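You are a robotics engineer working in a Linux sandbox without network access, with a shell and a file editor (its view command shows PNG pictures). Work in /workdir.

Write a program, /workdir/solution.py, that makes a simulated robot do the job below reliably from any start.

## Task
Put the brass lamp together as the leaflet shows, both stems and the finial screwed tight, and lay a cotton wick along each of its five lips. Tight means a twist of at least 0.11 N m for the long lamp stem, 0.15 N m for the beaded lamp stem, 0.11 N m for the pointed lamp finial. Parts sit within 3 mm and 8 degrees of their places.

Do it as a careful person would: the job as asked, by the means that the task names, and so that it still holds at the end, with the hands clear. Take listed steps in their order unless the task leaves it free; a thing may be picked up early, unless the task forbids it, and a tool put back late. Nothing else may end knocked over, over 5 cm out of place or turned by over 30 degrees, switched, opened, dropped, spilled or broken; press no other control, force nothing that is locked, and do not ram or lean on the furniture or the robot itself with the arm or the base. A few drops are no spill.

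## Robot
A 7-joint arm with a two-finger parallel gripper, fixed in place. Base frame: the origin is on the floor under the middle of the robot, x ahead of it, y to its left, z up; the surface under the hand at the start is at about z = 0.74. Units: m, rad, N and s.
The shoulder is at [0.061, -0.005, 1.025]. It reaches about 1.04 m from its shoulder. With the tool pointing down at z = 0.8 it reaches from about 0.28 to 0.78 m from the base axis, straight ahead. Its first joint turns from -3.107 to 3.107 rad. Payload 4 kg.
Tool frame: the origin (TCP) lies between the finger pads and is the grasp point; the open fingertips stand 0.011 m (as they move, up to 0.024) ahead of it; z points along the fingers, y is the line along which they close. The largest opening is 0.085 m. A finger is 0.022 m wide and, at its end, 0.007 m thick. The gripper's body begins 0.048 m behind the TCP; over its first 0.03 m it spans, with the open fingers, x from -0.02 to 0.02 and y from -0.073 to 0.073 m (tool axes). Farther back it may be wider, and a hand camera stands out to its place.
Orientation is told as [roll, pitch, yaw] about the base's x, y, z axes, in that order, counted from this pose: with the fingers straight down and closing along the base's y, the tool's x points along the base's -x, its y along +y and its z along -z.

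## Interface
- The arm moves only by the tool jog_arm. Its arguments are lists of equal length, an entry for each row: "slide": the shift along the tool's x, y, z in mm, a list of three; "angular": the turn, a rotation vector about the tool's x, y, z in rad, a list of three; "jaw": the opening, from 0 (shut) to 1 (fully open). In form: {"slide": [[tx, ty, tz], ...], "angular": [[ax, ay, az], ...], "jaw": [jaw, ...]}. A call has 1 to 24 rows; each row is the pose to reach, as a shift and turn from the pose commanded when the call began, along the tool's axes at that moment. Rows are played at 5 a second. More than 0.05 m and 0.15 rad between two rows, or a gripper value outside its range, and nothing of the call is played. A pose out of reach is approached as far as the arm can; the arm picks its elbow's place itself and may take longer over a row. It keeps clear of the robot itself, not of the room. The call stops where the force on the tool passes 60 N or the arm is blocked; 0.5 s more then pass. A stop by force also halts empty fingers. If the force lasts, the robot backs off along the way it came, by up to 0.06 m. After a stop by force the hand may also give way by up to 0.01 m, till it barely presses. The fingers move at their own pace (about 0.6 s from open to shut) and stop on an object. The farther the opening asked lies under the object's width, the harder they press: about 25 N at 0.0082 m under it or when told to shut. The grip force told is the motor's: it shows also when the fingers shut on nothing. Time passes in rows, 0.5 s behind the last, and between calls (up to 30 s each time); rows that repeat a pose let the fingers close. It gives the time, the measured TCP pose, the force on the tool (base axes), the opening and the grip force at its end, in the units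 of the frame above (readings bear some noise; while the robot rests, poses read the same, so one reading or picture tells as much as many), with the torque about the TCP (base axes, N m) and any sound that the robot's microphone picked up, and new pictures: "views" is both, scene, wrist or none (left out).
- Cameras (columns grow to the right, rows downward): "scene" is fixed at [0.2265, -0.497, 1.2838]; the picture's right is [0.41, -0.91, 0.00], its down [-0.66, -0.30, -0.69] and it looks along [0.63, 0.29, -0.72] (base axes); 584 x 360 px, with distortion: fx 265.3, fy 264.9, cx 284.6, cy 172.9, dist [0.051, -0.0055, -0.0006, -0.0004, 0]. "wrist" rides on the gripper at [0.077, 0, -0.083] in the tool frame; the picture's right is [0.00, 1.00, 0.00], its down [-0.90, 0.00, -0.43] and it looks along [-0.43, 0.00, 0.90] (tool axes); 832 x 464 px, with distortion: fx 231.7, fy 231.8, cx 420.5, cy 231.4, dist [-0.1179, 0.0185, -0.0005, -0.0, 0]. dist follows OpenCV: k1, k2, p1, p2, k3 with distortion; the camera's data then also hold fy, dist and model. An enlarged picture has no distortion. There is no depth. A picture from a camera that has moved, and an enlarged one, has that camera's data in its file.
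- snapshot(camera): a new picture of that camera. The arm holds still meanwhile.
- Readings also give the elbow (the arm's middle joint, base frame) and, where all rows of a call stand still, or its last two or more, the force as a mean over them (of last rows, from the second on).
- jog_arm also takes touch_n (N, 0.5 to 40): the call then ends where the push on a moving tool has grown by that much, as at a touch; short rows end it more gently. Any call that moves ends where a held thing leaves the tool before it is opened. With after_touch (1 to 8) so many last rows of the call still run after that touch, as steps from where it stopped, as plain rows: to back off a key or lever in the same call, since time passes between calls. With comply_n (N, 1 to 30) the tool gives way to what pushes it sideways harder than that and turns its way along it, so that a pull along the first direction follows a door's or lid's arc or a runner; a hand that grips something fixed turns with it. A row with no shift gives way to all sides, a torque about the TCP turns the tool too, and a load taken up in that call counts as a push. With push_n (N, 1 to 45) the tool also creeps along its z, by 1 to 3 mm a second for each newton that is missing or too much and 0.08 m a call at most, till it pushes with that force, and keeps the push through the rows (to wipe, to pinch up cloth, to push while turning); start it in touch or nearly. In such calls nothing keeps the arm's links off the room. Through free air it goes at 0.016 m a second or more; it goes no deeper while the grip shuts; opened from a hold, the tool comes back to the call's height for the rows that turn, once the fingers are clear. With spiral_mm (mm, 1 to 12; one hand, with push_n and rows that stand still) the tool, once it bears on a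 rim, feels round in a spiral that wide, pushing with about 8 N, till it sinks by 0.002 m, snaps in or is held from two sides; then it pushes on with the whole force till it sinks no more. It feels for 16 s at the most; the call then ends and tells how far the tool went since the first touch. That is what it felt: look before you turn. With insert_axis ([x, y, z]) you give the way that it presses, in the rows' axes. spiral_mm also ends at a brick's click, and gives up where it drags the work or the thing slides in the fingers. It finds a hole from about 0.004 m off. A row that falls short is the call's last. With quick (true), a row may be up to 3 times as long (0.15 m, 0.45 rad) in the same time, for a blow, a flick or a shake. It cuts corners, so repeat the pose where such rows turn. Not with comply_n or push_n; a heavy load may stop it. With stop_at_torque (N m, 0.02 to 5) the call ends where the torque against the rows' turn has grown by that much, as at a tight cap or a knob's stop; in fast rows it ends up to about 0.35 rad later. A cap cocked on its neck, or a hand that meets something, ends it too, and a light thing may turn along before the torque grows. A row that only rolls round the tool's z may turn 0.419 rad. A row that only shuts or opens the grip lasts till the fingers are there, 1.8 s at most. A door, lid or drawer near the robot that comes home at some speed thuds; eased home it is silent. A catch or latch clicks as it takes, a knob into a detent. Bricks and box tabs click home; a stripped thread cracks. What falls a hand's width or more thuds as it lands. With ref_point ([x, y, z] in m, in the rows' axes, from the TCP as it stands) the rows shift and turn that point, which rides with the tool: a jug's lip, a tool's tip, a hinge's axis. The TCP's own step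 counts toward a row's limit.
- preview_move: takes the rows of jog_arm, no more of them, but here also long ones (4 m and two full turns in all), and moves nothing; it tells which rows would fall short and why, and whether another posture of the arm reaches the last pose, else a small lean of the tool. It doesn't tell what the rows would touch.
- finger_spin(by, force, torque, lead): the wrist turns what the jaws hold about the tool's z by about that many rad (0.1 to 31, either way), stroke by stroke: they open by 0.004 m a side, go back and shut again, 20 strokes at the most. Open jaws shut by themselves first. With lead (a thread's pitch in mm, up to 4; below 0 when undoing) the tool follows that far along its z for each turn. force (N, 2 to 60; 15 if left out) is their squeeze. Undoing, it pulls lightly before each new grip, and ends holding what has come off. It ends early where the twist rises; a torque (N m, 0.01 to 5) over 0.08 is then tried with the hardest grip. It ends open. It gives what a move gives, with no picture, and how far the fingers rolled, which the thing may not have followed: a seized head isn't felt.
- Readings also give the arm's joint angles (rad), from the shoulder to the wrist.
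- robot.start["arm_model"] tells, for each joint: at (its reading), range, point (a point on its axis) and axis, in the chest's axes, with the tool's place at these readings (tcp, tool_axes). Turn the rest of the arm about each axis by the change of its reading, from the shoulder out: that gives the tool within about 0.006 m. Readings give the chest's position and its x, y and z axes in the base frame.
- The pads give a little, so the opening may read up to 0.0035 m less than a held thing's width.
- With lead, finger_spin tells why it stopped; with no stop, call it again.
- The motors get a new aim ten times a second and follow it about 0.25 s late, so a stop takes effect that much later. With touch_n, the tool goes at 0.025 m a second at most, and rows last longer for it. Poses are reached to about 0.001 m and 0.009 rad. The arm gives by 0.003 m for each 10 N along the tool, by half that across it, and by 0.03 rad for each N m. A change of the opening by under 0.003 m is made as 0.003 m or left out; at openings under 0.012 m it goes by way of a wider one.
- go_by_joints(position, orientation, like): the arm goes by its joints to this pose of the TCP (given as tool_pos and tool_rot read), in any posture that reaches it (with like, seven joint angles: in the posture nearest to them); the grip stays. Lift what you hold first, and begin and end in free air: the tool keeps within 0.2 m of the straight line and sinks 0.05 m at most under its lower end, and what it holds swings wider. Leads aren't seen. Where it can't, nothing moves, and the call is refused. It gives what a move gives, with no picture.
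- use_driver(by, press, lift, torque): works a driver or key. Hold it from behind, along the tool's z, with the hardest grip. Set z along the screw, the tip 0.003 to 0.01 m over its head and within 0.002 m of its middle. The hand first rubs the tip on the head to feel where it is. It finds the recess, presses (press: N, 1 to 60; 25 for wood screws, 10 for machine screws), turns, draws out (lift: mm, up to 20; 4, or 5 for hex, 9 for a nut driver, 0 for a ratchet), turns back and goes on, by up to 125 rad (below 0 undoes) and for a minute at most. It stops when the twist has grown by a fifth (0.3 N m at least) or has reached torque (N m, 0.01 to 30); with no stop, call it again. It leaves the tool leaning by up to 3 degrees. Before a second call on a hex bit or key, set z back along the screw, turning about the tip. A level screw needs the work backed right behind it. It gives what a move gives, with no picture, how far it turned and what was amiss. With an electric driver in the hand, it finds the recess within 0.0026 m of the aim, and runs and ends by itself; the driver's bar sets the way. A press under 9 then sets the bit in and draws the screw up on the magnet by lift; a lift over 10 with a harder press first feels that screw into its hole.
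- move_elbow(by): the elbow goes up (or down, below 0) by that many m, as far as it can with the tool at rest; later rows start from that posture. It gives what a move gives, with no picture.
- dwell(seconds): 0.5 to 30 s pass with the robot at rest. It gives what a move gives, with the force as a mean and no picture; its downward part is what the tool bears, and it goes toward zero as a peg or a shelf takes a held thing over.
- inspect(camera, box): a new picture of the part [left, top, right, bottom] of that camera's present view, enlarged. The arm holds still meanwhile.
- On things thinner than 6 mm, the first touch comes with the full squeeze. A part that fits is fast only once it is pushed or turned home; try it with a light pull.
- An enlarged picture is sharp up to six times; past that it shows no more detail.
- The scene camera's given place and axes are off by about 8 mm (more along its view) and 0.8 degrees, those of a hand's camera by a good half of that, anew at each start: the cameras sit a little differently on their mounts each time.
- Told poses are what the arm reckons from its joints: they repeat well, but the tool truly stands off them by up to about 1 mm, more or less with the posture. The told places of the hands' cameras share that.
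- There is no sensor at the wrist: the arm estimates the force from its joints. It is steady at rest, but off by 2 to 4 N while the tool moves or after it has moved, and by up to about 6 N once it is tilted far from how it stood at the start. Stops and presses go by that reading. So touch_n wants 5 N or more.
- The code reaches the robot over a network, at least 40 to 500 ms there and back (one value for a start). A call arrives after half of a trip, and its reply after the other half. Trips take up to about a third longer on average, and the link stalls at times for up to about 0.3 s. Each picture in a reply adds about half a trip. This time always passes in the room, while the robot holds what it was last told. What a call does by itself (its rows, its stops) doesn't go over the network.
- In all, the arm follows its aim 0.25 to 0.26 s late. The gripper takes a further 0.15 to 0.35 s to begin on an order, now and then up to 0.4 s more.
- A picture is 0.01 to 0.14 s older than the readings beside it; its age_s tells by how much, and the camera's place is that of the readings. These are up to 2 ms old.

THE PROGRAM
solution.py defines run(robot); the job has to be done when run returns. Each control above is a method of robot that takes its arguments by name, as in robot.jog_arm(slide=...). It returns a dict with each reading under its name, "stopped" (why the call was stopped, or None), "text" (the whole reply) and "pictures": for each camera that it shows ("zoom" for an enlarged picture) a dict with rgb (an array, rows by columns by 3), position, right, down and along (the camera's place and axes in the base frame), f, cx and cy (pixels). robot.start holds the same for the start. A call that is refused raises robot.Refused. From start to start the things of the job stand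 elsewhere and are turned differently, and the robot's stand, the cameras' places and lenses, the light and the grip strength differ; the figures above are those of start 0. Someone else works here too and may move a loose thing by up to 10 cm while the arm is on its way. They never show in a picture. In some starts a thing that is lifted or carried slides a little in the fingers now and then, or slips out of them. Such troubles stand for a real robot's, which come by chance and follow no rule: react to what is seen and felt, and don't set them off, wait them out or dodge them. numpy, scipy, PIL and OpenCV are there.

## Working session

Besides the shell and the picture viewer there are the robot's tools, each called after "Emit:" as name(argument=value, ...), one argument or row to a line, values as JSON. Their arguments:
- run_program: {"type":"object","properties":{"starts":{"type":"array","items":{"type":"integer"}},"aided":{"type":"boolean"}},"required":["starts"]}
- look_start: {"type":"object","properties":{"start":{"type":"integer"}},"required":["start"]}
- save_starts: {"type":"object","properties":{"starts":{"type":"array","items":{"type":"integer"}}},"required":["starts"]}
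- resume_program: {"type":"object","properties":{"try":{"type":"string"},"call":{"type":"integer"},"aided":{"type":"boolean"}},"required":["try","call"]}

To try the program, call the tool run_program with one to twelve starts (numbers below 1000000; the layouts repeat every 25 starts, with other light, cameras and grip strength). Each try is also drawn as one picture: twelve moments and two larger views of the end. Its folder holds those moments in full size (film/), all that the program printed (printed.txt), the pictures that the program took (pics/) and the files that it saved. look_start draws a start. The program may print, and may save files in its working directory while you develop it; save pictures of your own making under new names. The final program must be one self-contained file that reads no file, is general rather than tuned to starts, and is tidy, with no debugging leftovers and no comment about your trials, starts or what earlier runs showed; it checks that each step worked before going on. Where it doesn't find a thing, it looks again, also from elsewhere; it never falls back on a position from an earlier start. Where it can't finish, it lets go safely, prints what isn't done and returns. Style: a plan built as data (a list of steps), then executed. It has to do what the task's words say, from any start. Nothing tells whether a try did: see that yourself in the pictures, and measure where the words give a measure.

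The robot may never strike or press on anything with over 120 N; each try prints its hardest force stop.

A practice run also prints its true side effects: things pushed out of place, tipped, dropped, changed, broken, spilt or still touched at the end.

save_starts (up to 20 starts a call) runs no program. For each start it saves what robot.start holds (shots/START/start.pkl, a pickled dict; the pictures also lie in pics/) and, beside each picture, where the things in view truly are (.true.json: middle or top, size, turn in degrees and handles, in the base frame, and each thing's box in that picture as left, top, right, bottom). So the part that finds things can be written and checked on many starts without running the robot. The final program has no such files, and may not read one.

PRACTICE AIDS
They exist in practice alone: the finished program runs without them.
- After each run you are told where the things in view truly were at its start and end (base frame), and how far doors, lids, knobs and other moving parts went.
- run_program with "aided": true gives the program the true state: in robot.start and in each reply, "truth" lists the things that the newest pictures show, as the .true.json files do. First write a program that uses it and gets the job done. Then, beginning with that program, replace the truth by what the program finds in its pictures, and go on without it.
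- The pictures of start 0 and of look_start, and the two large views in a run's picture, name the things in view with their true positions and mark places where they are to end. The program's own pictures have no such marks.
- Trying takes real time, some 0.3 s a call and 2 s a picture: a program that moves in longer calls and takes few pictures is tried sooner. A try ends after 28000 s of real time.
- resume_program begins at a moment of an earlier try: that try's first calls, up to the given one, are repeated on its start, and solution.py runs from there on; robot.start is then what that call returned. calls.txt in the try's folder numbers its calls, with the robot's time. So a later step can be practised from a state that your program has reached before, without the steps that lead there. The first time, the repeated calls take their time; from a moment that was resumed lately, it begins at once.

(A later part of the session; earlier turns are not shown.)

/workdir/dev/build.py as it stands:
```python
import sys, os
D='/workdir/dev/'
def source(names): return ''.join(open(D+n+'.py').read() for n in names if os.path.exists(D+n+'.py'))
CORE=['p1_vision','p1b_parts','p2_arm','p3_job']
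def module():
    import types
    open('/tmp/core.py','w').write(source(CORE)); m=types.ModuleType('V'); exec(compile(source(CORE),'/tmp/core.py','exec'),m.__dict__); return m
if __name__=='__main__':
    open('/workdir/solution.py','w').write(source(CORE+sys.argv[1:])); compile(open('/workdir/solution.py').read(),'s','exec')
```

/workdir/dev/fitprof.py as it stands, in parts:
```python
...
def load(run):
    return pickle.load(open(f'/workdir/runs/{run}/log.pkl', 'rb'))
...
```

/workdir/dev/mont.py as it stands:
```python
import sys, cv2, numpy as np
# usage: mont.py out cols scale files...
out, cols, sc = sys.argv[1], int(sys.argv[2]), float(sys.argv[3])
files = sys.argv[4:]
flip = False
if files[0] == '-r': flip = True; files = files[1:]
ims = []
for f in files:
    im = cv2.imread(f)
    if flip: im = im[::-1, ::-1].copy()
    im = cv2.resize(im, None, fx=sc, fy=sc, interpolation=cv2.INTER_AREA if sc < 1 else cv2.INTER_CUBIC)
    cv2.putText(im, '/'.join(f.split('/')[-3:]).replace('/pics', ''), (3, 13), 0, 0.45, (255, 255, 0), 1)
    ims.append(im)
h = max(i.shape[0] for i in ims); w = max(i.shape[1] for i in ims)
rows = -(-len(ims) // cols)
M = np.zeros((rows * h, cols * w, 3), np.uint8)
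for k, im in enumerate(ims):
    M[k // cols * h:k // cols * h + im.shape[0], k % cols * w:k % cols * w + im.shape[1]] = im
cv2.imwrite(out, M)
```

```bash
cd /workdir; cat dev/dbg.py | cut -c1-260; cat dev/mkresume.py; cat dev/ev.sh; cat dev/tools.py; cat dev/droptest.py
```

```text
# ================= DEBUG TAIL (not part of the final program)
import time as _time, pickle as _pickle, sys as _sys
np.set_printoptions(suppress=True, precision=2, linewidth=200)
_LOG = open('dbg.txt', 'w'); _N = [0]; _TRUTH = {}; _JOB = [None]; _VIEWS = []
_NAMES = {'lamp': 'lamp foot', 'long stem': 'long lamp stem', 'ring': 'lamp ring', 'beaded stem': 'beaded lamp stem', 'dish': 'round drip dish', 'bowl': 'star oil bowl', 'finial': 'pointed lamp finial'}
def _log(*a): print(f'[{_N[0]}]', *a, file=_LOG, flush=True)
def _shape_name(s): return next((k for k, v in globals().items() if v is s and k.isupper()), 'LAMP%d' % len(getattr(s, 'members', [])))
_LAST = {}; _REL = [None]; _T0 = [0]
def _watch(n, r):
    job = _JOB[0]; T = [t for t in r.get('truth', []) if 'centre' in t]
    if job is None or not T: return
    hand = Pose(r['tool_pos'], Rotation.from_euler('xyz', r['tool_rot']).as_matrix() @ FINGERS_DOWN) if 'tool_pos' in r else job.arm.hand
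    near = None
    if job.held:
        key = _NAMES.get(job.held, 'cotton wick'); c = [t for t in T if t['name'] == key]
        if c and job.arm.opening == 0 and r.get('width', 0) < job.arm.width + 0.003:
            near = min(c, key=lambda t: np.linalg.norm(hand.p - t['centre'])); rel = hand.inverse().apply(near['centre']) * 1000
            if _REL[0] is None or np.linalg.norm(rel - _REL[0]) > 2.0:
                _log('   INHAND' if _REL[0] is None else '   SLID', key, rel, 'tilt', near.get('tilt'), 'by', rel - (rel if _REL[0] is None else _REL[0]), 'z %.0f' % (hand.p[2] * 1000), 'dt %.1f' % (job.arm.reply['t'] - _T0[0])); _REL[0] = rel
    else: _REL[0] = None; _T0[0] = r.get('t', _T0[0])
    for t in T:
        if t['name'] == 'cotton wick' or 'napkin' in t['name']: continue
        c = np.array(t['centre']); old = _LAST.get(t['name']); _LAST[t['name']] = None if t is near else c
        if old is not None and t is not near and np.linalg.norm(c - old) > 0.008: _log('   MOVED', t['name'], old * 1000, c * 1000, 'tilt', t.get('tilt'), 'hand', hand.p * 1000)
class _Spy:
    def __init__(self, robot): self._r = robot; self.start = robot.start; self.Refused = robot.Refused
    def __getattr__(self, n):
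        f = getattr(self._r, n)
        def g(**k):
            r = f(**k); _N[0] += 1
            if n in ('snapshot', 'inspect'):
                _TRUTH.clear(); _TRUTH['all'] = r.get('truth', [])
            _watch(n, r)
            if r.get('stopped') or n == 'finger_spin' or 'out of reach' in r['text'] or 'sound' in r['text']:
                _log(n, 'STOP', str(r.get('stopped'))[:70], {a: r[a] for a in r if a in ('t', 'tool_pos', 'width', 'wrist_force', 'fingers rolled', 'strokes', 'sound', 'sounds')}, 'REACH' if 'out of reach' in r['text'] else '')
            return r
        return g
def _draw(view, shape, pose, screens=()):
    im = view.rgb.copy(); p, px, n = outline(view, shape, pose, screens)
    if len(p):
        sp = max(1.5, (0.35 if shape.colour == 'brass' else 1.2) * MM * view.scale(pose.p)); d, w = view.edges(px, n, sp, shape.colour)
        for q, dd, ww in zip(px, d, w): cv2.circle(im, (int(q[0] * 16), int(q[1] * 16)), 20, (0, 255, 255) if abs(dd) < sp / 2 and ww > 0.3 else (255, 0, 255), -1, cv2.LINE_AA, 4)
    return im
_fit0 = fit; _FITS = []
def fit(views, shape, pose, spread, search=2 * MM, screens=(), *a, **k):
    f = _fit0(views, shape, pose, spread, search, screens, *a, **k); _FITS.append((f, views[0], shape, screens)); return f
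def _report(tag):
    if not _FITS: return
    f, view, shape, screens = max(_FITS, key=lambda e: (e[0].quality - 0.35) * e[0].count); n = len(_FITS); _FITS.clear()
    mid = f.pose.apply(UP * shape.height / 2) if not isinstance(shape, Stack) else f.pose.apply(UP * 0.025)
    T = [t for t in _TRUTH.get('all', []) if 'centre' in t]
    t = min(T, key=lambda t: np.linalg.norm(mid - t['centre'])) if T else None
    _log(f'{tag} {_shape_name(shape)} q{f.quality:.2f} n{f.count} x{n}', f.pose.p * 1000, 'tilt %.1f' % np.degrees(f.pose.tilt), *((t['name'].split()[-1], (mid - t['centre']) * 1000, t.get('tilt')) if t else ()))
    cv2.imwrite(f'd{_N[0]:03d}_{tag}.jpg', _draw(view, shape, f.pose, screens)[::-1, ::-1, ::-1])
def _wrap(cls, name, after=None):
    f = getattr(cls, name)
    def g(self, *a, **k):
        _FITS.clear()
        try: return f(self, *a, **k)
        except Trouble as e: _log('TROUBLE', name, e); raise
        finally:
            _report(name)
            if after: after(self)
    setattr(cls, name, g)
for _n in ('identify', 'sight', 'measure', 'sight_lamp'):
    if hasattr(Job, _n): _wrap(Job, _n)
_wrap(Job, 'check_hold', lambda j: j.held and _log('   hold', j.hold.p * 1000, 'axis', j.hold.axis * 57.3, 'w', j.arm.width))
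_on0 = Job.on_stud
def _on(self, name):
    r = _on0(self, name); _report('on_stud'); _log('   on_stud', name, None if r is None else r.p * 1000); return r
Job.on_stud = _on
_settle0 = Arm.settle
def _settle(self, goal, *a):
    n = _N[0]; _settle0(self, goal, *a); m = self.hand.inverse() @ goal
    if np.linalg.norm(m.p) > 0.7 * MM: _log('settle', _N[0] - n, m.p * 1000, turn_vector(m.R) * 57.3)
Arm.settle = _settle
def _state(job): return dict(shapes={k: ([(_shape_name(s), p.p, p.R) for s, p in v.members] if isinstance(v, Stack) else _shape_name(v)) for k, v in job.shapes.items()}, places={k: (v.p, v.R) for k, v in job.places.items()}, mount=(job.arm.mount.p, job.arm.mou
def _step(k, text, step):
    def g(job, *a):
        _JOB[0] = job; _log('=====', k, text, 't', job.arm.reply['t'], 'cpu %.0f' % _time.process_time())
        if not job.held: _pickle.dump(_state(job), open(f'state{k}.pkl', 'wb'))
        try: step(job, *a)
        except Trouble as e: _log('TROUBLE', text, e); raise
        if k == 1: _log('mount', job.arm.mount.p * 1000, turn_vector(job.arm.mount.R) * 57.3, job.places['lamp'].p * 1000)
        if k == 0: _log({n: (p.p * 1000).round().tolist() for n, p in job.places.items()})
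        _pickle.dump(_state(job), open(f'state{k + 1}.pkl', 'wb'))
    return g
PLAN = [(t, _step(k, t, s), a) for k, (t, s, a) in enumerate(PLAN)]
_run0 = run
def run(robot):
    import io, contextlib
    out = io.StringIO()
    with contextlib.redirect_stdout(out): _run0(_Spy(robot))
    lines = out.getvalue().splitlines(); _log('END', lines); print(len(lines), 'troubles;', lines[-1][:90] if lines else '')
_jaws0 = Arm.jaws
def _jaws(self, o):
    _jaws0(self, o); _log('   jaws %.1f -> %.1f' % (o * 1000, self.width * 1000), self.hand.p * 1000)
Arm.jaws = _jaws
_in0 = Job.in_lip
def _true_off(job, number):
    lip = job.lip(number); T = _TRUTH.get('all', [])
    foot = [t for t in T if t['name'] == 'star oil bowl']; W = [np.array(t['centre']) for t in T if t['name'] == 'cotton wick']
    if not W: return None
    w = min(W, key=lambda w: np.linalg.norm(w - lip.p)); return lip.inverse().apply(w) * 1000
def _in(self, number):
    r = _in0(self, number); _report('in_lip')
    _log('wick', number, *((r.apply(WICK.middle) * 1000, r.axis * 57.3) if r is not None else ('NONE',)), 'true', _true_off(self, number)); return r
Job.in_lip = _in
if hasattr(Job, 'check_wick_hold'):
    _cw0 = Job.check_wick_hold
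    def _cw(self):
        _FITS.clear(); h0 = self.hold; b = self.hold.apply(WICK.middle) * 1000; r = _cw0(self); v = _FITS[0][1]; _pickle.dump(dict(rgb=v.rgb, cam=(v.camera.p, v.camera.R), focal=v.focal, centre=v.centre, hand=(v.hand.p, v.hand.R), width=v.width, grey=self.arm.
        _log('   wickhold', b, r.apply(WICK.middle) * 1000, r.axis * 57.3)
    Job.check_wick_hold = _cw
import sys, pickle, base64, zlib
run, k = sys.argv[1], int(sys.argv[2])
st = pickle.load(open(f'/workdir/runs/{run}/state{k}.pkl', 'rb')); st['start']['pictures'].pop('scene', None)
w = st['start']['pictures']['wrist']; w['rgb'] = w['rgb'][::8, ::8].repeat(8, 0).repeat(8, 1)
print('call', st['call'])
open('/workdir/dev/resume.py', 'w').write(f'''
import base64 as _b64, zlib as _zl
_ST = _pickle.loads(_zl.decompress(_b64.b64decode({base64.b64encode(zlib.compress(pickle.dumps(st)))!r})))
PLAN = PLAN[{k}:]; _N[0] = _ST['call']; _init0 = Job.__init__
def _init(self, robot):
    now = robot.start; robot.start = _ST['start']; _init0(self, robot); a = self.arm
    a.note(now if 'tool_pos' in now else robot.dwell(seconds=0.5)); a.aim, a.opening = a.hand, min(a.width, FULL_OPENING); a.mount = Pose(*_ST['mount']); self.table = _ST['table']; self.back = _ST['back']; self.laid = _ST.get('laid', {{}})
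    self.shapes = {{k: Stack([(globals()[s], Pose(p, R)) for s, p, R in v]) if isinstance(v, list) else globals()[v] for k, v in _ST['shapes'].items()}}
    self.places = {{k: Pose(*v) for k, v in _ST['places'].items()}}
Job.__init__ = _init
''')
#!/bin/bash
# events of runs
for r in "$@"; do echo "--- $r"; grep -E "\] wick [0-9]|TROUBLE|SLID|MOVED|left the|REACH" /workdir/runs/$r/dbg.txt | awk '{k=$1 " " $2; if ($2=="TROUBLE" && k==last) next; last=k; print}' | sed -E 's/ +/ /g; s/stopped in row//; s/; the commanded pose.*//' | cut -c1-150; done
import sys, pickle; sys.path.insert(0, '/workdir/dev')
import numpy as np, cv2
np.set_printoptions(suppress=True, precision=3, linewidth=170)
def hand_of(r, V):
    return V.Pose(r['tool_pos'], V.Rotation.from_euler('xyz', r['tool_rot']).as_matrix() @ V.FINGERS_DOWN)
def draw(V, view, items, crop=None, screens=()):
    im = view.rgb.copy()
    if crop:
        c = view.project(items[0][1].apply([0, 0, items[0][0].height / 2])); s = crop[1]
        M = np.array([[s, 0, crop[0] / 2 - s * c[0]], [0, s, crop[0] / 2 - s * c[1]]]); im = cv2.warpAffine(im, M, (crop[0], crop[0]), flags=cv2.INTER_CUBIC)
    else: M = np.array([[1., 0, 0], [0, 1, 0]])
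    for shape, pose in items:
        p, px, n = V.outline(view, shape, pose, screens)
        if not len(p): continue
        d, w = view.edges(px, n, 2.0)
        for q, dd, ww in zip(px @ M[:, :2].T + M[:, 2], d, w):
            cv2.circle(im, (int(q[0] * 16), int(q[1] * 16)), 16, (0, 255, 255) if abs(dd) < 0.9 and ww > 0.3 else (255, 0, 255), -1, cv2.LINE_AA, 4)
    return im[::-1, ::-1].copy()
def mont(ims, cols, out='/tmp/a.png', sc=1.0, labels=None):
    h = max(i.shape[0] for i in ims); w = max(i.shape[1] for i in ims)
    M = np.zeros((-(-len(ims) // cols) * h, cols * w, 3), np.uint8)
    for k, im in enumerate(ims):
        im = im.copy()
        if labels: cv2.putText(im, str(labels[k]), (3, 16), 0, 0.55, (0, 255, 0), 2)
        M[k // cols * h:k // cols * h + im.shape[0], k % cols * w:k % cols * w + im.shape[1]] = im
    if sc != 1: M = cv2.resize(M, None, fx=sc, fy=sc, interpolation=cv2.INTER_AREA)
    cv2.imwrite(out, M[:, :, ::-1])
def run_views(V, run, kind='*', grey=(1, 1, 1)):
    import glob, json
    out = {}
    for f in sorted(glob.glob(f'/workdir/runs/{run}/pics/*_{kind}.json')):
        if 'true' in f or 'scene' in f: continue
        j = json.load(open(f)); j['rgb'] = cv2.imread(f.replace('.json', '.png'))[:, :, ::-1]; out[int(f.split('/')[-1][:3])] = j
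    return out
def _drop(job, name):
    import random
    arm = job.arm
    try:
        job.take(name)
    except Trouble as e:
        _log('skip', name, e); job.held = None; job.recover(); return
    random.seed(int(arm.hand.p[0] * 1e5))
    h = random.choice([0.06, 0.13, 0.13, 0.24]); lamp = job.places['lamp'].p
    side = unit(flat(arm.hand.p - lamp)); goal = lamp + side * random.choice([0.075, 0.12]) - [random.uniform(0, 0.1), 0, 0]
    goal[2] = job.table + h + job.hang(arm.hand)
    job.travel(Pose(goal, arm.hand.R))
    moving = random.random() < 0.5
    if moving: arm.play([arm.aim.shifted(-side * 0.02 * k) for k in (0.5, 1)][:0] or [arm.aim]); arm.opening = arm.width + 0.006; arm.play([arm.aim.shifted(side * 0.03 * k) for k in (1, 2, 3, 4)])
    else: arm.jaws(arm.width + 0.006)
    job.held = None; job.robot.dwell(seconds=3)
    r = job.robot.snapshot(camera='scene')
    t = [t for t in r['truth'] if t['name'] == _NAMES[name]]
    _log('DROP', name, 'h', h, 'moving', moving, 'from', goal[:2] * 1000, *([np.array(t[0]['centre']) * 1000, 'tilt', t[0].get('tilt'), 'went %.0f' % (1000 * np.linalg.norm(flat(t[0]['centre'] - goal)))] if t else ['GONE']))
    job.recover()
def _quick(job): job.look_around(); job.table = 0.739
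PLAN = [('find', _step(0, 'find', _quick), ())] + [(n, _step(2, n, _drop), (n,)) for n in ('finial', 'long stem', 'ring', 'beaded stem', 'dish', 'bowl')]
```

Emit:
resume_program(
  try="024_start10",
  call=227,
  aided=true,
)

```text
start 10: the program ran to its end; ended at 1214 s after 339 calls; force stops 0; side effects: none; picture: runs/032_start10/film.png
truly, at the start (base frame, m): lamp foot middle [0.584, -0.045, 0.765], turned -90.0 degrees; lamp ring middle [0.536, 0.224, 0.752], turned 86.0 degrees; round drip dish middle [0.544, -0.261, 0.757], turned -84.0 degrees; star oil bowl middle [0.661, -0.225, 0.761], turned -88.0 degrees; cotton wick middle [0.514, -0.359, 0.76], turned -88.0 degrees; cotton wick middle [0.56, -0.357, 0.76], turned -88.0 degrees; cotton wick middle [0.606, -0.355, 0.76], turned -88.0 degrees; cotton wick middle [0.652, -0.354, 0.76], turned -88.0 degrees; cotton wick middle [0.698, -0.352, 0.76], turned -88.0 degrees; long lamp stem middle [0.648, 0.106, 0.79], turned 86.0 degrees; beaded lamp stem middle [0.656, 0.216, 0.798], turned 86.0 degrees; pointed lamp finial middle [0.528, 0.114, 0.777], turned 86.0 degrees; lamp stem tray middle [0.592, 0.165, 0.746], turned -94.0 degrees; blue napkin middle [0.592, 0.419, 0.754], its own corners [[0.614, 0.45, 0.741], [0.668, 0.398, 0.742], [0.64, 0.367, 0.749], [0.5, 0.501, 0.741]], 33% lying open
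truly, at the end (base frame, m): lamp foot middle [0.584, -0.045, 0.765], turned -91.0 degrees; lamp ring middle [0.584, -0.044, 0.858], turned 45.0 degrees; round drip dish middle [0.584, -0.045, 0.931], turned -55.0 degrees; star oil bowl middle [0.585, -0.041, 0.953], turned -23.0 degrees; cotton wick middle [0.493, -0.021, 0.743], turned -49.0 degrees; cotton wick middle [0.421, -0.118, 0.742], turned 91.0 degrees; cotton wick middle [0.595, -0.345, 0.76], turned -93.0 degrees; cotton wick middle [0.662, -0.326, 0.757], turned -78.0 degrees; cotton wick middle [0.683, -0.332, 0.759], turned -84.0 degrees; long lamp stem middle [0.584, -0.045, 0.828], turned 65.0 degrees; beaded lamp stem middle [0.584, -0.045, 0.92], turned 27.0 degrees; pointed lamp finial middle [0.584, -0.045, 0.999], turned -144.0 degrees; wick board middle [0.603, -0.277, 0.749], turned -88.0 degrees
6 troubles; Not done: d4; d5; d6; d7; d8; d9
```

```bash
cd /workdir; grep -E "RESULT|retry|TROUBLE|=====|STOP" runs/032_start10/dbg.txt | cut -c1-220
```

```text
[227] ===== 20 d0 t 718.4 cpu 1
[268] jog_arm STOP None {'t': 767.0, 'tool_pos': [0.4549, -0.3416, 1.0646], 'wrist_force': [2.7, -1.1, -1.2], 'width': 0.0164} REACH
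[268] TROUBLE measure a pose is out of reach
[268]    retry a pose is out of reach
[269] jog_arm STOP None {'t': 768.2, 'tool_pos': [0.4541, -0.3405, 1.0765], 'wrist_force': [2.6, -0.4, -1.6], 'width': 0.0164} REACH
[280] RESULT rack ok1 [ -69.39 -313.87   21.65] slope -1
[281] jog_arm STOP None {'t': 787.6, 'tool_pos': [0.488, -0.3468, 1.0366], 'wrist_force': [1.5, -1.4, -1.6], 'width': 0.0057} REACH
[281] TROUBLE d0 a pose is out of reach
[284] jog_arm STOP stopped in row 21: the force on the tool changed by as much as was ask {'t': 797.1, 'tool_pos': [0.5133, -0.3688, 0.781], 'wrist_force': [2.7, -1.3, 0.1], 'width': 0.0057} 
[286] ===== 20 d0 t 800.7 cpu 4
[312] TROUBLE sight the wick 3 is not where it was
[312] TROUBLE measure the wick 3 is not where it was
[312]    retry the wick 3 is not where it was
[323] TROUBLE sight the wick 3 is not where it was
[323] TROUBLE measure the wick 3 is not where it was
[323]    retry the wick 3 is not where it was
[334] TROUBLE sight the wick 3 is not where it was
[334] TROUBLE measure the wick 3 is not where it was
[334]    retry the wick 3 is not where it was
[345] TROUBLE sight the wick 3 is not where it was
[345] TROUBLE measure the wick 3 is not where it was
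[345]    retry the wick 3 is not where it was
[346] RESULT rack FAIL
[346] ===== 21 d1 t 891.3 cpu 7
[393] RESULT bowl ok0 [-147.52  -58.86    3.23] slope -4
[395] jog_arm STOP stopped in row 21: the force on the tool changed by as much as was ask {'t': 960.7, 'tool_pos': [0.4204, -0.1155, 0.7649], 'wrist_force': [2.2, -0.2, -1.2], 'width': 0.0057} 
[397] ===== 22 d2 t 964.3 cpu 9
[440] RESULT way ok0 [ -69.48 -260.77   11.33] slope -1
[442] jog_arm STOP stopped in row 21: the force on the tool changed by as much as was ask {'t': 1029.4, 'tool_pos': [0.4075, -0.1784, 0.7662], 'wrist_force': [2.1, -1.4, -0.3], 'width': 0.0048} 
[444] ===== 23 d3 t 1033.0 cpu 11
[446] TROUBLE sight the wick 4 is not where it was
[446] TROUBLE measure the wick 4 is not where it was
[446] TROUBLE d3 the wick 4 is not where it was
[447] ===== 23 d3 t 1039.7 cpu 12
[492] RESULT rack ok0 [-173.39 -134.04    2.95] slope -3
[494] jog_arm STOP stopped in row 21: the force on the tool changed by as much as was ask {'t': 1104.7, 'tool_pos': [0.407, -0.2388, 0.7653], 'wrist_force': [2.8, -0.4, -0.6], 'width': 0.0057} 
[496] ===== 24 d4 t 1108.4 cpu 14
[551] RESULT near ok0 [-43.2   78.91   2.14] slope -0
[553] jog_arm STOP None {'t': 1187.1, 'tool_pos': [0.4373, -0.2097, 1.3062], 'wrist_force': [-3.0, 2.7, -0.1], 'width': 0.0057} REACH
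[553] TROUBLE d4 a pose is out of reach
[555] jog_arm STOP None {'t': 1192.3, 'tool_pos': [0.5348, 0.0398, 1.2851], 'wrist_force': [-3.3, 3.8, 1.5], 'width': 0.0057} REACH
[557] jog_arm STOP None {'t': 1194.4, 'tool_pos': [0.5369, 0.0412, 1.2772], 'wrist_force': [-3.3, 3.8, 1.3], 'width': 0.0057} REACH
[559] jog_arm STOP None {'t': 1196.6, 'tool_pos': [0.5374, 0.0424, 1.2685], 'wrist_force': [-3.7, 3.3, 1.0], 'width': 0.0057} REACH
[559] ===== 24 d4 t 1196.6 cpu 17
[561] jog_arm STOP None {'t': 1203.5, 'tool_pos': [0.3816, -0.181, 1.3045], 'wrist_force': [1.9, -0.4, -1.6], 'width': 0.016} REACH
[561] TROUBLE measure a pose is out of reach
[561] TROUBLE d4 a pose is out of reach
[563] ===== 24 d4 t 1206.7 cpu 18
[565] TROUBLE sight the wick 1 is not where it was
[565] TROUBLE measure the wick 1 is not where it was
[565] TROUBLE d4 the wick 1 is not where it was
```

View /workdir/runs/032_start10/film.png

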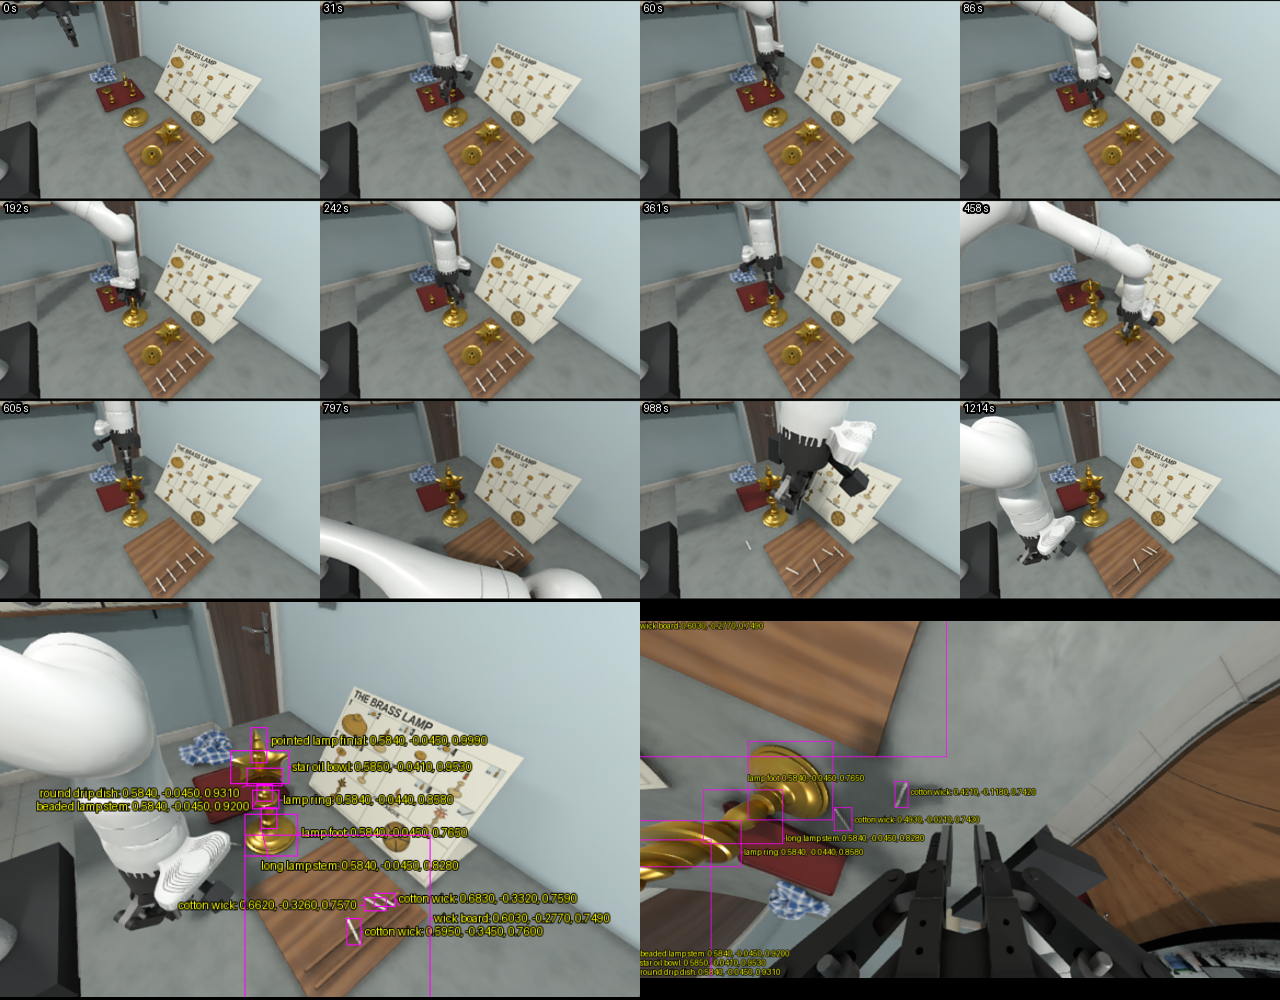

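```bash
cd /workdir; sed -n 1,75p runs/032_start10/dbg.txt | cut -c1-200; ls runs/032_start10 | head -30; sed -n '260,290p' runs/032_start10/calls.txt | cut -c1-250
```

```text
[227] ===== 20 d0 t 718.4 cpu 1
[232] identify WICK q0.75 n73 x1 [ 698.27 -378.71  754.28] tilt 91.3 wick [-0.59 -3.23 -6.23] 0
[234] identify WICK q0.76 n73 x3 [ 651.78 -377.14  757.66] tilt 90.1 wick [-1.06  0.35 -2.38] 0
[235] identify WICK q0.73 n73 x4 [ 604.77 -385.85  750.13] tilt 91.4 wick [ -2.2   -7.37 -10.44] 0
[236] identify WICK q0.57 n73 x4 [539.35 -21.97 753.19] tilt 89.9 foot [-36.89  45.21 -11.77] 0
[237] identify WICK q0.74 n73 x4 [ 557.5  -387.85  749.61] tilt 90.7 wick [ -3.27  -7.36 -10.66] 0
[239] identify WICK q0.66 n73 x4 [ 510.54 -390.19  749.14] tilt 89.4 wick [ -4.34  -7.7  -10.61] 0
[242] sight WICK q0.90 n73 x1 [ 652.13 -376.52  757.84] tilt 88.4 wick [-0.87  0.95 -1.5 ] 0
[244] sight WICK q0.82 n73 x1 [ 651.73 -376.6   757.98] tilt 88.6 wick [-1.12  0.88 -1.44] 0
[244] measure WICK q0.89 n146 x1 [ 651.77 -376.97  759.  ] tilt 89.4 wick [-1.1   0.51 -0.74] 0
[252]    jaws 0.0 -> 5.7 [ 651.3 -353.1  780.6]
[253]    INHAND cotton wick [ 2.23 -0.36 20.18] tilt 0 by [0. 0. 0.] z 810 dt 0.0
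[255]    jaws 12.0 -> 12.0 [ 647.8 -339.4  871.6]
[264] identify WICK q0.74 n73 x4 [ 605.14 -382.43  753.72] tilt 90.7 wick [-1.78 -3.95 -6.55] 0
[265] identify WICK q0.44 n73 x4 [539.81 -18.23 749.29] tilt 90.4 foot [-36.51  48.98 -15.87] 0
[266] identify WICK q0.74 n73 x4 [ 558.35 -384.28  753.23] tilt 89.8 wick [-2.39 -3.79 -6.71] 0
[267] identify WICK q0.67 n73 x4 [ 512.88 -382.68  756.69] tilt 88.8 wick [-1.61 -0.19 -2.84] 0
[268] jog_arm STOP None {'t': 767.0, 'tool_pos': [0.4549, -0.3416, 1.0646], 'wrist_force': [2.7, -1.1, -1.2], 'width': 0.0164} REACH
[268] TROUBLE measure a pose is out of reach
[268]    retry a pose is out of reach
[269] jog_arm STOP None {'t': 768.2, 'tool_pos': [0.4541, -0.3405, 1.0765], 'wrist_force': [2.6, -0.4, -1.6], 'width': 0.0164} REACH
[271] sight WICK q0.89 n73 x1 [ 515.37 -379.55  757.07] tilt 89.0 wick [ 0.37  2.93 -2.5 ] 0
[273] sight WICK q0.95 n73 x1 [ 513.73 -379.9   758.41] tilt 90.2 wick [-1.21  2.58 -1.66] 0
[273] measure WICK q0.97 n146 x1 [ 513.81 -382.82  761.08] tilt 91.3 wick [-1.04 -0.34  0.56] 0
[279]    jaws 0.0 -> 5.7 [ 513.7 -369.2  781.1]
[280]    INHAND cotton wick [ 0.99 -0.31 22.7 ] tilt 0 by [0. 0. 0.] z 811 dt 0.0
[280] RESULT rack ok1 [ -69.39 -313.87   21.65] slope -1
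[281] jog_arm STOP None {'t': 787.6, 'tool_pos': [0.488, -0.3468, 1.0366], 'wrist_force': [1.5, -1.4, -1.6], 'width': 0.0057} REACH
[281] TROUBLE d0 a pose is out of reach
[282]    jaws 0.0 -> 5.7 [ 488.  -347.1 1036.2]
[284] jog_arm STOP stopped in row 21: the force on the tool changed by as much as was ask {'t': 797.1, 'tool_pos': [0.5133, -0.3688, 0.781], 'wrist_force': [2.7, -1.3, 0.1], 'width': 0.0057} 
[285]    jaws 17.7 -> 18.1 [ 513.3 -368.8  781.1]
[286] ===== 20 d0 t 800.7 cpu 4
[288] sight WICK q0.92 n73 x1 [ 608.82 -372.41  750.7 ] tilt 87.8 wick [ 1.61  6.04 -8.39] 0
[290] sight WICK q0.86 n73 x1 [ 605.21 -374.18  751.49] tilt 85.3 wick [-1.6   4.22 -6.57] 0
[290] measure WICK q0.90 n146 x1 [ 605.68 -378.91  759.8 ] tilt 90.0 wick [-1.19 -0.43 -0.22] 0
[297]    jaws 0.0 -> 5.7 [ 605.  -356.3  779.8]
[298]    INHAND cotton wick [ 2.69 -0.7  19.32] tilt 2 by [0. 0. 0.] z 810 dt 0.0
[300]    jaws 12.0 -> 12.0 [ 595.1 -346.5  897.2]
[308] identify WICK q0.75 n73 x1 [ 698.57 -378.74  754.24] tilt 91.3 wick [-0.25 -3.26 -6.28] 0
[309] identify WICK q0.66 n73 x4 [ 665.29 -351.68  753.6 ] tilt 90.0 wick [-0.76  0.47 -4.4 ] 118
[312] TROUBLE sight the wick 3 is not where it was
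[312] sight WICK q0.68 n73 x4 [ 669.18 -344.69  754.24] tilt 91.6 wick [-1.22  6.25 -4.41] 118
[312] TROUBLE measure the wick 3 is not where it was
[312]    retry the wick 3 is not where it was
[319] identify WICK q0.75 n73 x1 [ 698.43 -378.84  754.16] tilt 91.2 wick [-0.44 -3.36 -6.34] 0
[320] identify WICK q0.67 n73 x4 [ 665.38 -354.59  750.23] tilt 91.3 wick [-0.87 -2.48 -8.3 ] 118
[323] TROUBLE sight the wick 3 is not where it was
[323] sight WICK q0.73 n73 x4 [ 669.83 -343.18  751.38] tilt 92.9 wick [-0.45  7.78 -7.82] 118
[323] TROUBLE measure the wick 3 is not where it was
[323]    retry the wick 3 is not where it was
[330] identify WICK q0.75 n73 x1 [ 698.63 -378.8   754.24] tilt 91.2 wick [-0.23 -3.32 -6.24] 0
[331] identify WICK q0.62 n73 x4 [ 665.55 -354.8   750.39] tilt 91.2 wick [-0.71 -2.7  -8.11] 118
[334] TROUBLE sight the wick 3 is not where it was
[334] sight WICK q0.73 n73 x4 [ 670.99 -341.01  747.56] tilt 92.6 wick [  0.75   9.98 -11.49] 118
[334] TROUBLE measure the wick 3 is not where it was
[334]    retry the wick 3 is not where it was
[341] identify WICK q0.78 n73 x1 [ 698.53 -378.53  754.19] tilt 91.1 wick [-0.3  -3.05 -6.27] 0
[342] identify WICK q0.66 n73 x4 [ 665.45 -354.66  750.02] tilt 90.6 wick [-0.75 -2.54 -8.23] 118
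[345] TROUBLE sight the wick 3 is not where it was
[345] sight WICK q0.73 n73 x4 [ 670.   -342.84  750.9 ] tilt 92.1 wick [-0.29  8.13 -7.97] 118
[345] TROUBLE measure the wick 3 is not where it was
[345]    retry the wick 3 is not where it was
[346] RESULT rack FAIL
[346] ===== 21 d1 t 891.3 cpu 7
[348] sight WICK q0.95 n73 x1 [ 563.09 -373.43  750.07] tilt 87.7 wick [ 1.88  7.02 -8.99] 0
[350] sight WICK q0.88 n73 x1 [ 559.02 -375.64  751.2 ] tilt 86.1 wick [-1.8   4.8  -7.21] 0
[350] measure WICK q0.90 n146 x1 [ 559.68 -380.65  760.15] tilt 90.3 wick [-1.24 -0.17  0.04] 0
[356] settle 5 [-0.03 -0.38 -0.66] [-0.16  0.22  0.07]
[358]    jaws 0.0 -> 5.7 [ 558.9 -357.7  780.2]
[359]    INHAND cotton wick [ 2.24 -1.   19.69] tilt 3 by [0. 0. 0.] z 810 dt 0.0
[361]    jaws 12.0 -> 12.0 [ 544.5  -73.9 1075.6]
[368] identify WICK q0.74 n73 x4 [ 698.76 -378.51  754.12] tilt 91.1 wick [-0.1  -3.03 -6.34] 0
[369] identify WICK q0.64 n73 x4 [ 665.61 -353.98  750.02] tilt 90.6 wick [-0.61 -2.86 -8.21] 118
[371] identify WICK q0.56 n73 x4 [539.31 -21.19 749.17] tilt 90.1 foot [-36.93  45.99 -15.85] 0
calls.txt
d232_identify.jpg
d234_identify.jpg
d235_identify.jpg
d236_identify.jpg
d237_identify.jpg
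d239_identify.jpg
d242_sight.jpg
d244_measure.jpg
d244_sight.jpg
d264_identify.jpg
d265_identify.jpg
d266_identify.jpg
d267_identify.jpg
d271_sight.jpg
d273_measure.jpg
d273_sight.jpg
d288_sight.jpg
d290_measure.jpg
d290_sight.jpg
d308_identify.jpg
d309_identify.jpg
d312_sight.jpg
d319_identify.jpg
d320_identify.jpg
d323_sight.jpg
d330_identify.jpg
d331_identify.jpg
d334_sight.jpg
d341_identify.jpg
260 760.9 s snapshot
261 761.0 s inspect
262 761.2 s inspect
263 761.4 s inspect
264 761.6 s inspect
265 761.8 s inspect
266 762.0 s inspect
267 762.2 s inspect
268 767.0 s jog_arm
269 768.2 s jog_arm
270 771.5 s jog_arm
271 771.5 s inspect
272 773.8 s jog_arm
273 773.9 s inspect
274 775.5 s jog_arm
275 776.9 s jog_arm
276 778.3 s jog_arm
277 779.6 s jog_arm
278 781.4 s jog_arm
279 783.4 s jog_arm
280 785.4 s jog_arm
281 787.6 s jog_arm
282 789.0 s jog_arm
283 792.0 s jog_arm
284 797.1 s jog_arm
285 798.9 s jog_arm
286 800.7 s jog_arm
287 804.5 s jog_arm
288 804.5 s inspect
289 806.8 s jog_arm
290 806.9 s inspect
```

```bash
cd /workdir; python3 dev/mont.py /tmp/a.png 3 0.5 runs/032_start10/d309_identify.jpg runs/032_start10/d312_sight.jpg runs/032_start10/d323_sight.jpg runs/032_start10/d236_identify.jpg runs/032_start10/d288_sight.jpg runs/032_start10/d232_identify.jpg; ls runs/032_start10/pics | head; grep -n "reach" runs/032_start10/printed.txt | head
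```

```text
262_zoom.json
262_zoom.png
264_wrist.json
264_wrist.png
265_zoom.json
265_zoom.png
266_zoom.json
266_zoom.png
267_zoom.json
267_zoom.png
```

View /tmp/a.png

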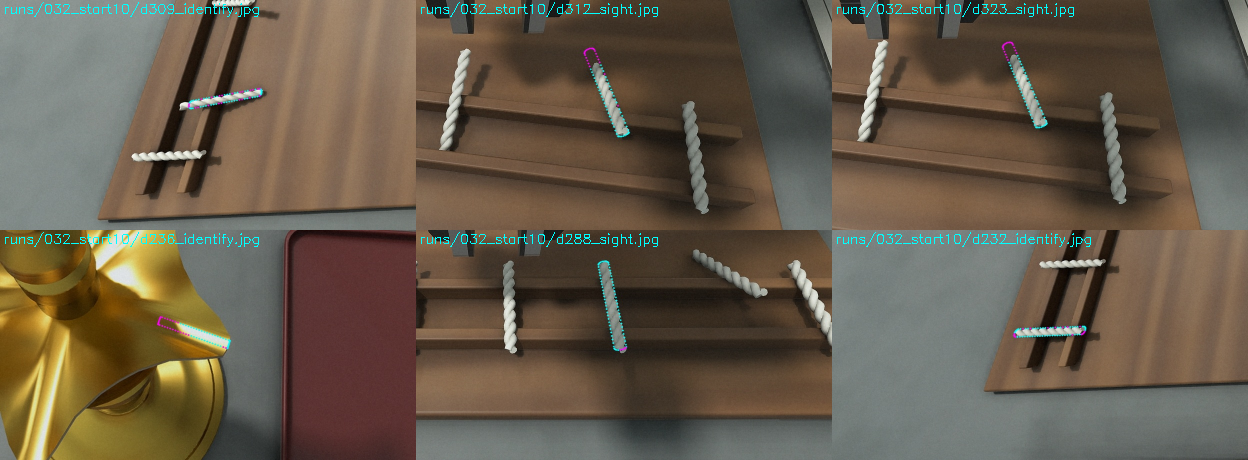

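```bash
cd /workdir; python3 - <<'E'
s=open('dev/dbg.py').read()
s=s.replace("""'REACH' if 'out of reach' in r['text'] else '')""","""('REACH ' + ' | '.join(l[:260] for l in r['text'].splitlines() if 'reach' in l) + str(r['joint angles']) + str(r['elbow']) + str(r['tool_rot'])) if 'out of reach' in r['text'] else '')""")
open('dev/dbg.py','w').write(s)
E
echo 'PLAN = PLAN[:1]; ATTEMPTS = 1' > dev/one.py; python3 dev/build.py dbg resume wdrop one; grep -c . solution.py; grep -l REACH runs/*/dbg.txt; python3 - <<'E'
import pickle
s=pickle.load(open('/workdir/runs/024_start10/state8.pkl','rb'))['start']
print(s['arm_model']); print({k:(v if k!='pictures' else '') for k,v in s.items() if k not in('arm_model','truth','text')})
E
```

```text
1264
runs/021_start6/dbg.txt
runs/022_start4/dbg.txt
runs/032_start10/dbg.txt
{'at': [-0.08029, 0.40108, -0.76777, 1.38858, 0.27594, 1.46224, 2.46353], 'range': [[-3.05433, 3.05433], [-2.19911, 2.19911], [-3.05433, 3.05433], [0.03491, 2.53073], [-3.05433, 3.05433], [-2.04204, 2.04204], [-3.05433, 3.05433]], 'point': [[0.06, 0.0, -0.1284], [0.0596, -0.0054, 0.0], [0.1409, -0.0183, 0.1937], [0.2191, -0.02, 0.3891], [0.3769, 0.1147, 0.368], [0.4588, 0.1808, 0.3565], [0.4585, 0.1809, 0.189]], 'axis': [[0.0, 0.0, 1.0], [0.0803, 0.9968, 0.0], [-0.3891, 0.0313, -0.9206], [-0.5796, 0.7684, 0.2712], [-0.7746, -0.6229, 0.1093], [-0.6266, 0.7793, 0.0004], [0.0011, 0.0004, 1.0]], 'slides': [False, False, False, False, False, False, False], 'tcp': [0.4584, 0.1809, 0.047], 'tool_axes': [[-1.0, 0.0009, 0.0011], [0.0009, 1.0, -0.0004], [-0.0011, -0.0004, -1.0]]}
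{'stopped': None, 't': 0.0, 'tool_pos': [0.4583, 0.1812, 1.0718], 'tool_rot': [0.0, 0.002, 0.0], 'wrist_force': [0.0, 0.0, 0.0], 'torque': [0.0, 0.0, 0.0], 'width': 0.0853, 'gripper_force': 0.1, 'joint angles': [-0.08, 0.401, -0.768, 1.389, 0.276, 1.463, 2.463], 'elbow': [0.219, -0.0199, 1.414], 'chest position': [-0.0, -0.0002, 1.0249], 'chest axes': [[1.0, 0.0004, 0.0], [-0.0004, 1.0, 0.0], [0.0, 0.0, 1.0]], 'pictures': ''}
```

Emit:
resume_program(
  try="024_start10",
  call=227,
  aided=true,
)

```text
start 10: the program ran to its end; ended at 814 s after 72 calls; force stops 0; side effects: none; picture: runs/033_start10/film.png
truly, at the start (base frame, m): lamp foot middle [0.584, -0.045, 0.765], turned -90.0 degrees; lamp ring middle [0.536, 0.224, 0.752], turned 86.0 degrees; round drip dish middle [0.544, -0.261, 0.757], turned -84.0 degrees; star oil bowl middle [0.661, -0.225, 0.761], turned -88.0 degrees; cotton wick middle [0.514, -0.359, 0.76], turned -88.0 degrees; cotton wick middle [0.56, -0.357, 0.76], turned -88.0 degrees; cotton wick middle [0.606, -0.355, 0.76], turned -88.0 degrees; cotton wick middle [0.652, -0.354, 0.76], turned -88.0 degrees; cotton wick middle [0.698, -0.352, 0.76], turned -88.0 degrees; long lamp stem middle [0.648, 0.106, 0.79], turned 86.0 degrees; beaded lamp stem middle [0.656, 0.216, 0.798], turned 86.0 degrees; pointed lamp finial middle [0.528, 0.114, 0.777], turned 86.0 degrees; lamp stem tray middle [0.592, 0.165, 0.746], turned -94.0 degrees; blue napkin middle [0.592, 0.419, 0.754], its own corners [[0.614, 0.45, 0.741], [0.668, 0.398, 0.742], [0.64, 0.367, 0.749], [0.5, 0.501, 0.741]], 33% lying open
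truly, at the end (base frame, m): lamp foot middle [0.584, -0.045, 0.765], turned -91.0 degrees; lamp ring middle [0.584, -0.044, 0.858], turned 45.0 degrees; round drip dish middle [0.584, -0.045, 0.931], turned -55.0 degrees; star oil bowl middle [0.585, -0.041, 0.953], turned -23.0 degrees; cotton wick middle [0.514, -0.359, 0.76], turned -88.0 degrees; cotton wick middle [0.56, -0.357, 0.76], turned -88.0 degrees; cotton wick middle [0.606, -0.355, 0.76], turned -88.0 degrees; cotton wick middle [0.641, -0.328, 0.757], turned -88.0 degrees; cotton wick middle [0.698, -0.352, 0.76], turned -88.0 degrees; long lamp stem middle [0.584, -0.045, 0.828], turned 65.0 degrees; beaded lamp stem middle [0.584, -0.045, 0.92], turned 27.0 degrees; pointed lamp finial middle [0.584, -0.045, 0.999], turned -144.0 degrees; wick board middle [0.603, -0.277, 0.749], turned -88.0 degrees; lamp leaflet middle [0.871, -0.145, 0.873], turned -88.0 degrees
0 troubles;
```

```bash
cd /workdir; grep REACH runs/021_start6/dbg.txt runs/022_start4/dbg.txt | cut -c1-200 | head -5; cat > solution.py <<'E'
import numpy as np
from scipy.spatial.transform import Rotation
def run(robot):
    r = robot.dwell(seconds=0.5)
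    print({k: r[k] for k in ('tool_pos','tool_rot','joint angles','elbow')})
    R = Rotation.from_euler('xyz', r['tool_rot']).as_matrix() @ np.diag([-1,1,-1.])
    rows=[(R.T @ np.array([0,0,30.*k])).tolist() for k in range(1,11)]
    print(robot.preview_move(slide=rows, angular=[[0,0,0]]*10, jaw=[0]*10)['text'][:900])
    r=robot.jog_arm(slide=rows, angular=[[0,0,0]]*10, jaw=[0]*10, views='scene')
    print(r['text'][:1200])
E
```

```text
runs/021_start6/dbg.txt:[146] jog_arm STOP None {'t': 415.2, 'tool_pos': [0.7246, -0.2931, 0.8438], 'wrist_force': [0.1, 0.0, -1.2], 'width': 0.0432} REACH
runs/021_start6/dbg.txt:[149] jog_arm STOP None {'t': 421.2, 'tool_pos': [0.7246, -0.2938, 0.8437], 'wrist_force': [-0.3, 1.9, -2.4], 'width': 0.0432} REACH
runs/021_start6/dbg.txt:[152] jog_arm STOP None {'t': 427.3, 'tool_pos': [0.7242, -0.2932, 0.844], 'wrist_force': [0.0, 0.8, -0.6], 'width': 0.0432} REACH
runs/021_start6/dbg.txt:[155] jog_arm STOP None {'t': 433.3, 'tool_pos': [0.7239, -0.2938, 0.8435], 'wrist_force': [-1.1, 0.1, -1.5], 'width': 0.0432} REACH
runs/022_start4/dbg.txt:[100] jog_arm STOP None {'t': 287.4, 'tool_pos': [0.6752, 0.4222, 0.8933], 'wrist_force': [1.2, 0.0, -1.6], 'width': 0.0483} REACH
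```

Emit:
resume_program(
  try="032_start10",
  call=280,
)

```text
start 10: the program ran to its end; ended at 789 s after 3 calls; force stops 0; side effects: wick is still touched; picture: runs/034_start10/film.png
truly, at the start (base frame, m): lamp foot middle [0.584, -0.045, 0.765], turned -90.0 degrees; lamp ring middle [0.536, 0.224, 0.752], turned 86.0 degrees; round drip dish middle [0.544, -0.261, 0.757], turned -84.0 degrees; star oil bowl middle [0.661, -0.225, 0.761], turned -88.0 degrees; cotton wick middle [0.514, -0.359, 0.76], turned -88.0 degrees; cotton wick middle [0.56, -0.357, 0.76], turned -88.0 degrees; cotton wick middle [0.606, -0.355, 0.76], turned -88.0 degrees; cotton wick middle [0.652, -0.354, 0.76], turned -88.0 degrees; cotton wick middle [0.698, -0.352, 0.76], turned -88.0 degrees; long lamp stem middle [0.648, 0.106, 0.79], turned 86.0 degrees; beaded lamp stem middle [0.656, 0.216, 0.798], turned 86.0 degrees; pointed lamp finial middle [0.528, 0.114, 0.777], turned 86.0 degrees; lamp stem tray middle [0.592, 0.165, 0.746], turned -94.0 degrees; blue napkin middle [0.592, 0.419, 0.754], its own corners [[0.614, 0.45, 0.741], [0.668, 0.398, 0.742], [0.64, 0.367, 0.749], [0.5, 0.501, 0.741]], 33% lying open
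truly, at the end (base frame, m): lamp foot middle [0.584, -0.045, 0.765], turned -91.0 degrees; lamp ring middle [0.584, -0.044, 0.858], turned 45.0 degrees; cotton wick middle [0.513, -0.357, 0.962], turned -88.0 degrees; cotton wick middle [0.56, -0.357, 0.76], turned -88.0 degrees; cotton wick middle [0.606, -0.355, 0.76], turned -88.0 degrees; cotton wick middle [0.663, -0.335, 0.76], turned -78.0 degrees; cotton wick middle [0.698, -0.352, 0.76], turned -88.0 degrees; long lamp stem middle [0.584, -0.045, 0.828], turned 65.0 degrees; beaded lamp stem middle [0.584, -0.045, 0.92], turned 27.0 degrees; wick board middle [0.603, -0.277, 0.749], turned -88.0 degrees; lamp leaflet middle [0.871, -0.145, 0.873], turned -88.0 degrees
{'tool_pos': [0.5138, -0.369, 0.8116], 'tool_rot': [0.0, -0.499, 1.602], 'joint angles': [-1.009, 1.265, -0.623, 0.665, 0.222, 1.646, -0.876], 'elbow': [0.268, -0.3419, 1.1551]}
would fall short: row 6, 7, 8, 9, 10 (row 6: joint 6 at its end (1 is at the shoulder); short by 0.009 m and 0.0 rad; no clear posture reaches the last pose from here; it does with the tool turned by [0.017, -0.454, -0.244] rad about the base axes)
t: 788.7
tool_pos: [0.5128, -0.3675, 0.9825]
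tool_rot: [-0.002, -0.494, 1.604]
wrist_force: [2.4, -1.4, -1.5]
torque: [0.24, 0.13, -0.09]
width: 0.0057
gripper_force: 30.7
joint angles: [-0.906, 1.133, -0.449, 0.319, 0.024, 2.054, -0.892]
elbow: [0.2889, -0.3032, 1.206]
out of reach, approached as far as the arm can: row 6 (row 6: joint 6 at its end (1 is at the shoulder); short by 0.009 m and 0.0 rad)
joints allow a turn about the tool's z of: [2.269, -4.014]
chest position: [-0.0, -0.0002, 1.0249]
chest axes: [[1.0, 0.0, 0.0], [0.0, 1.0, 0.0], [0.0, 0.0, 1.0]]
```

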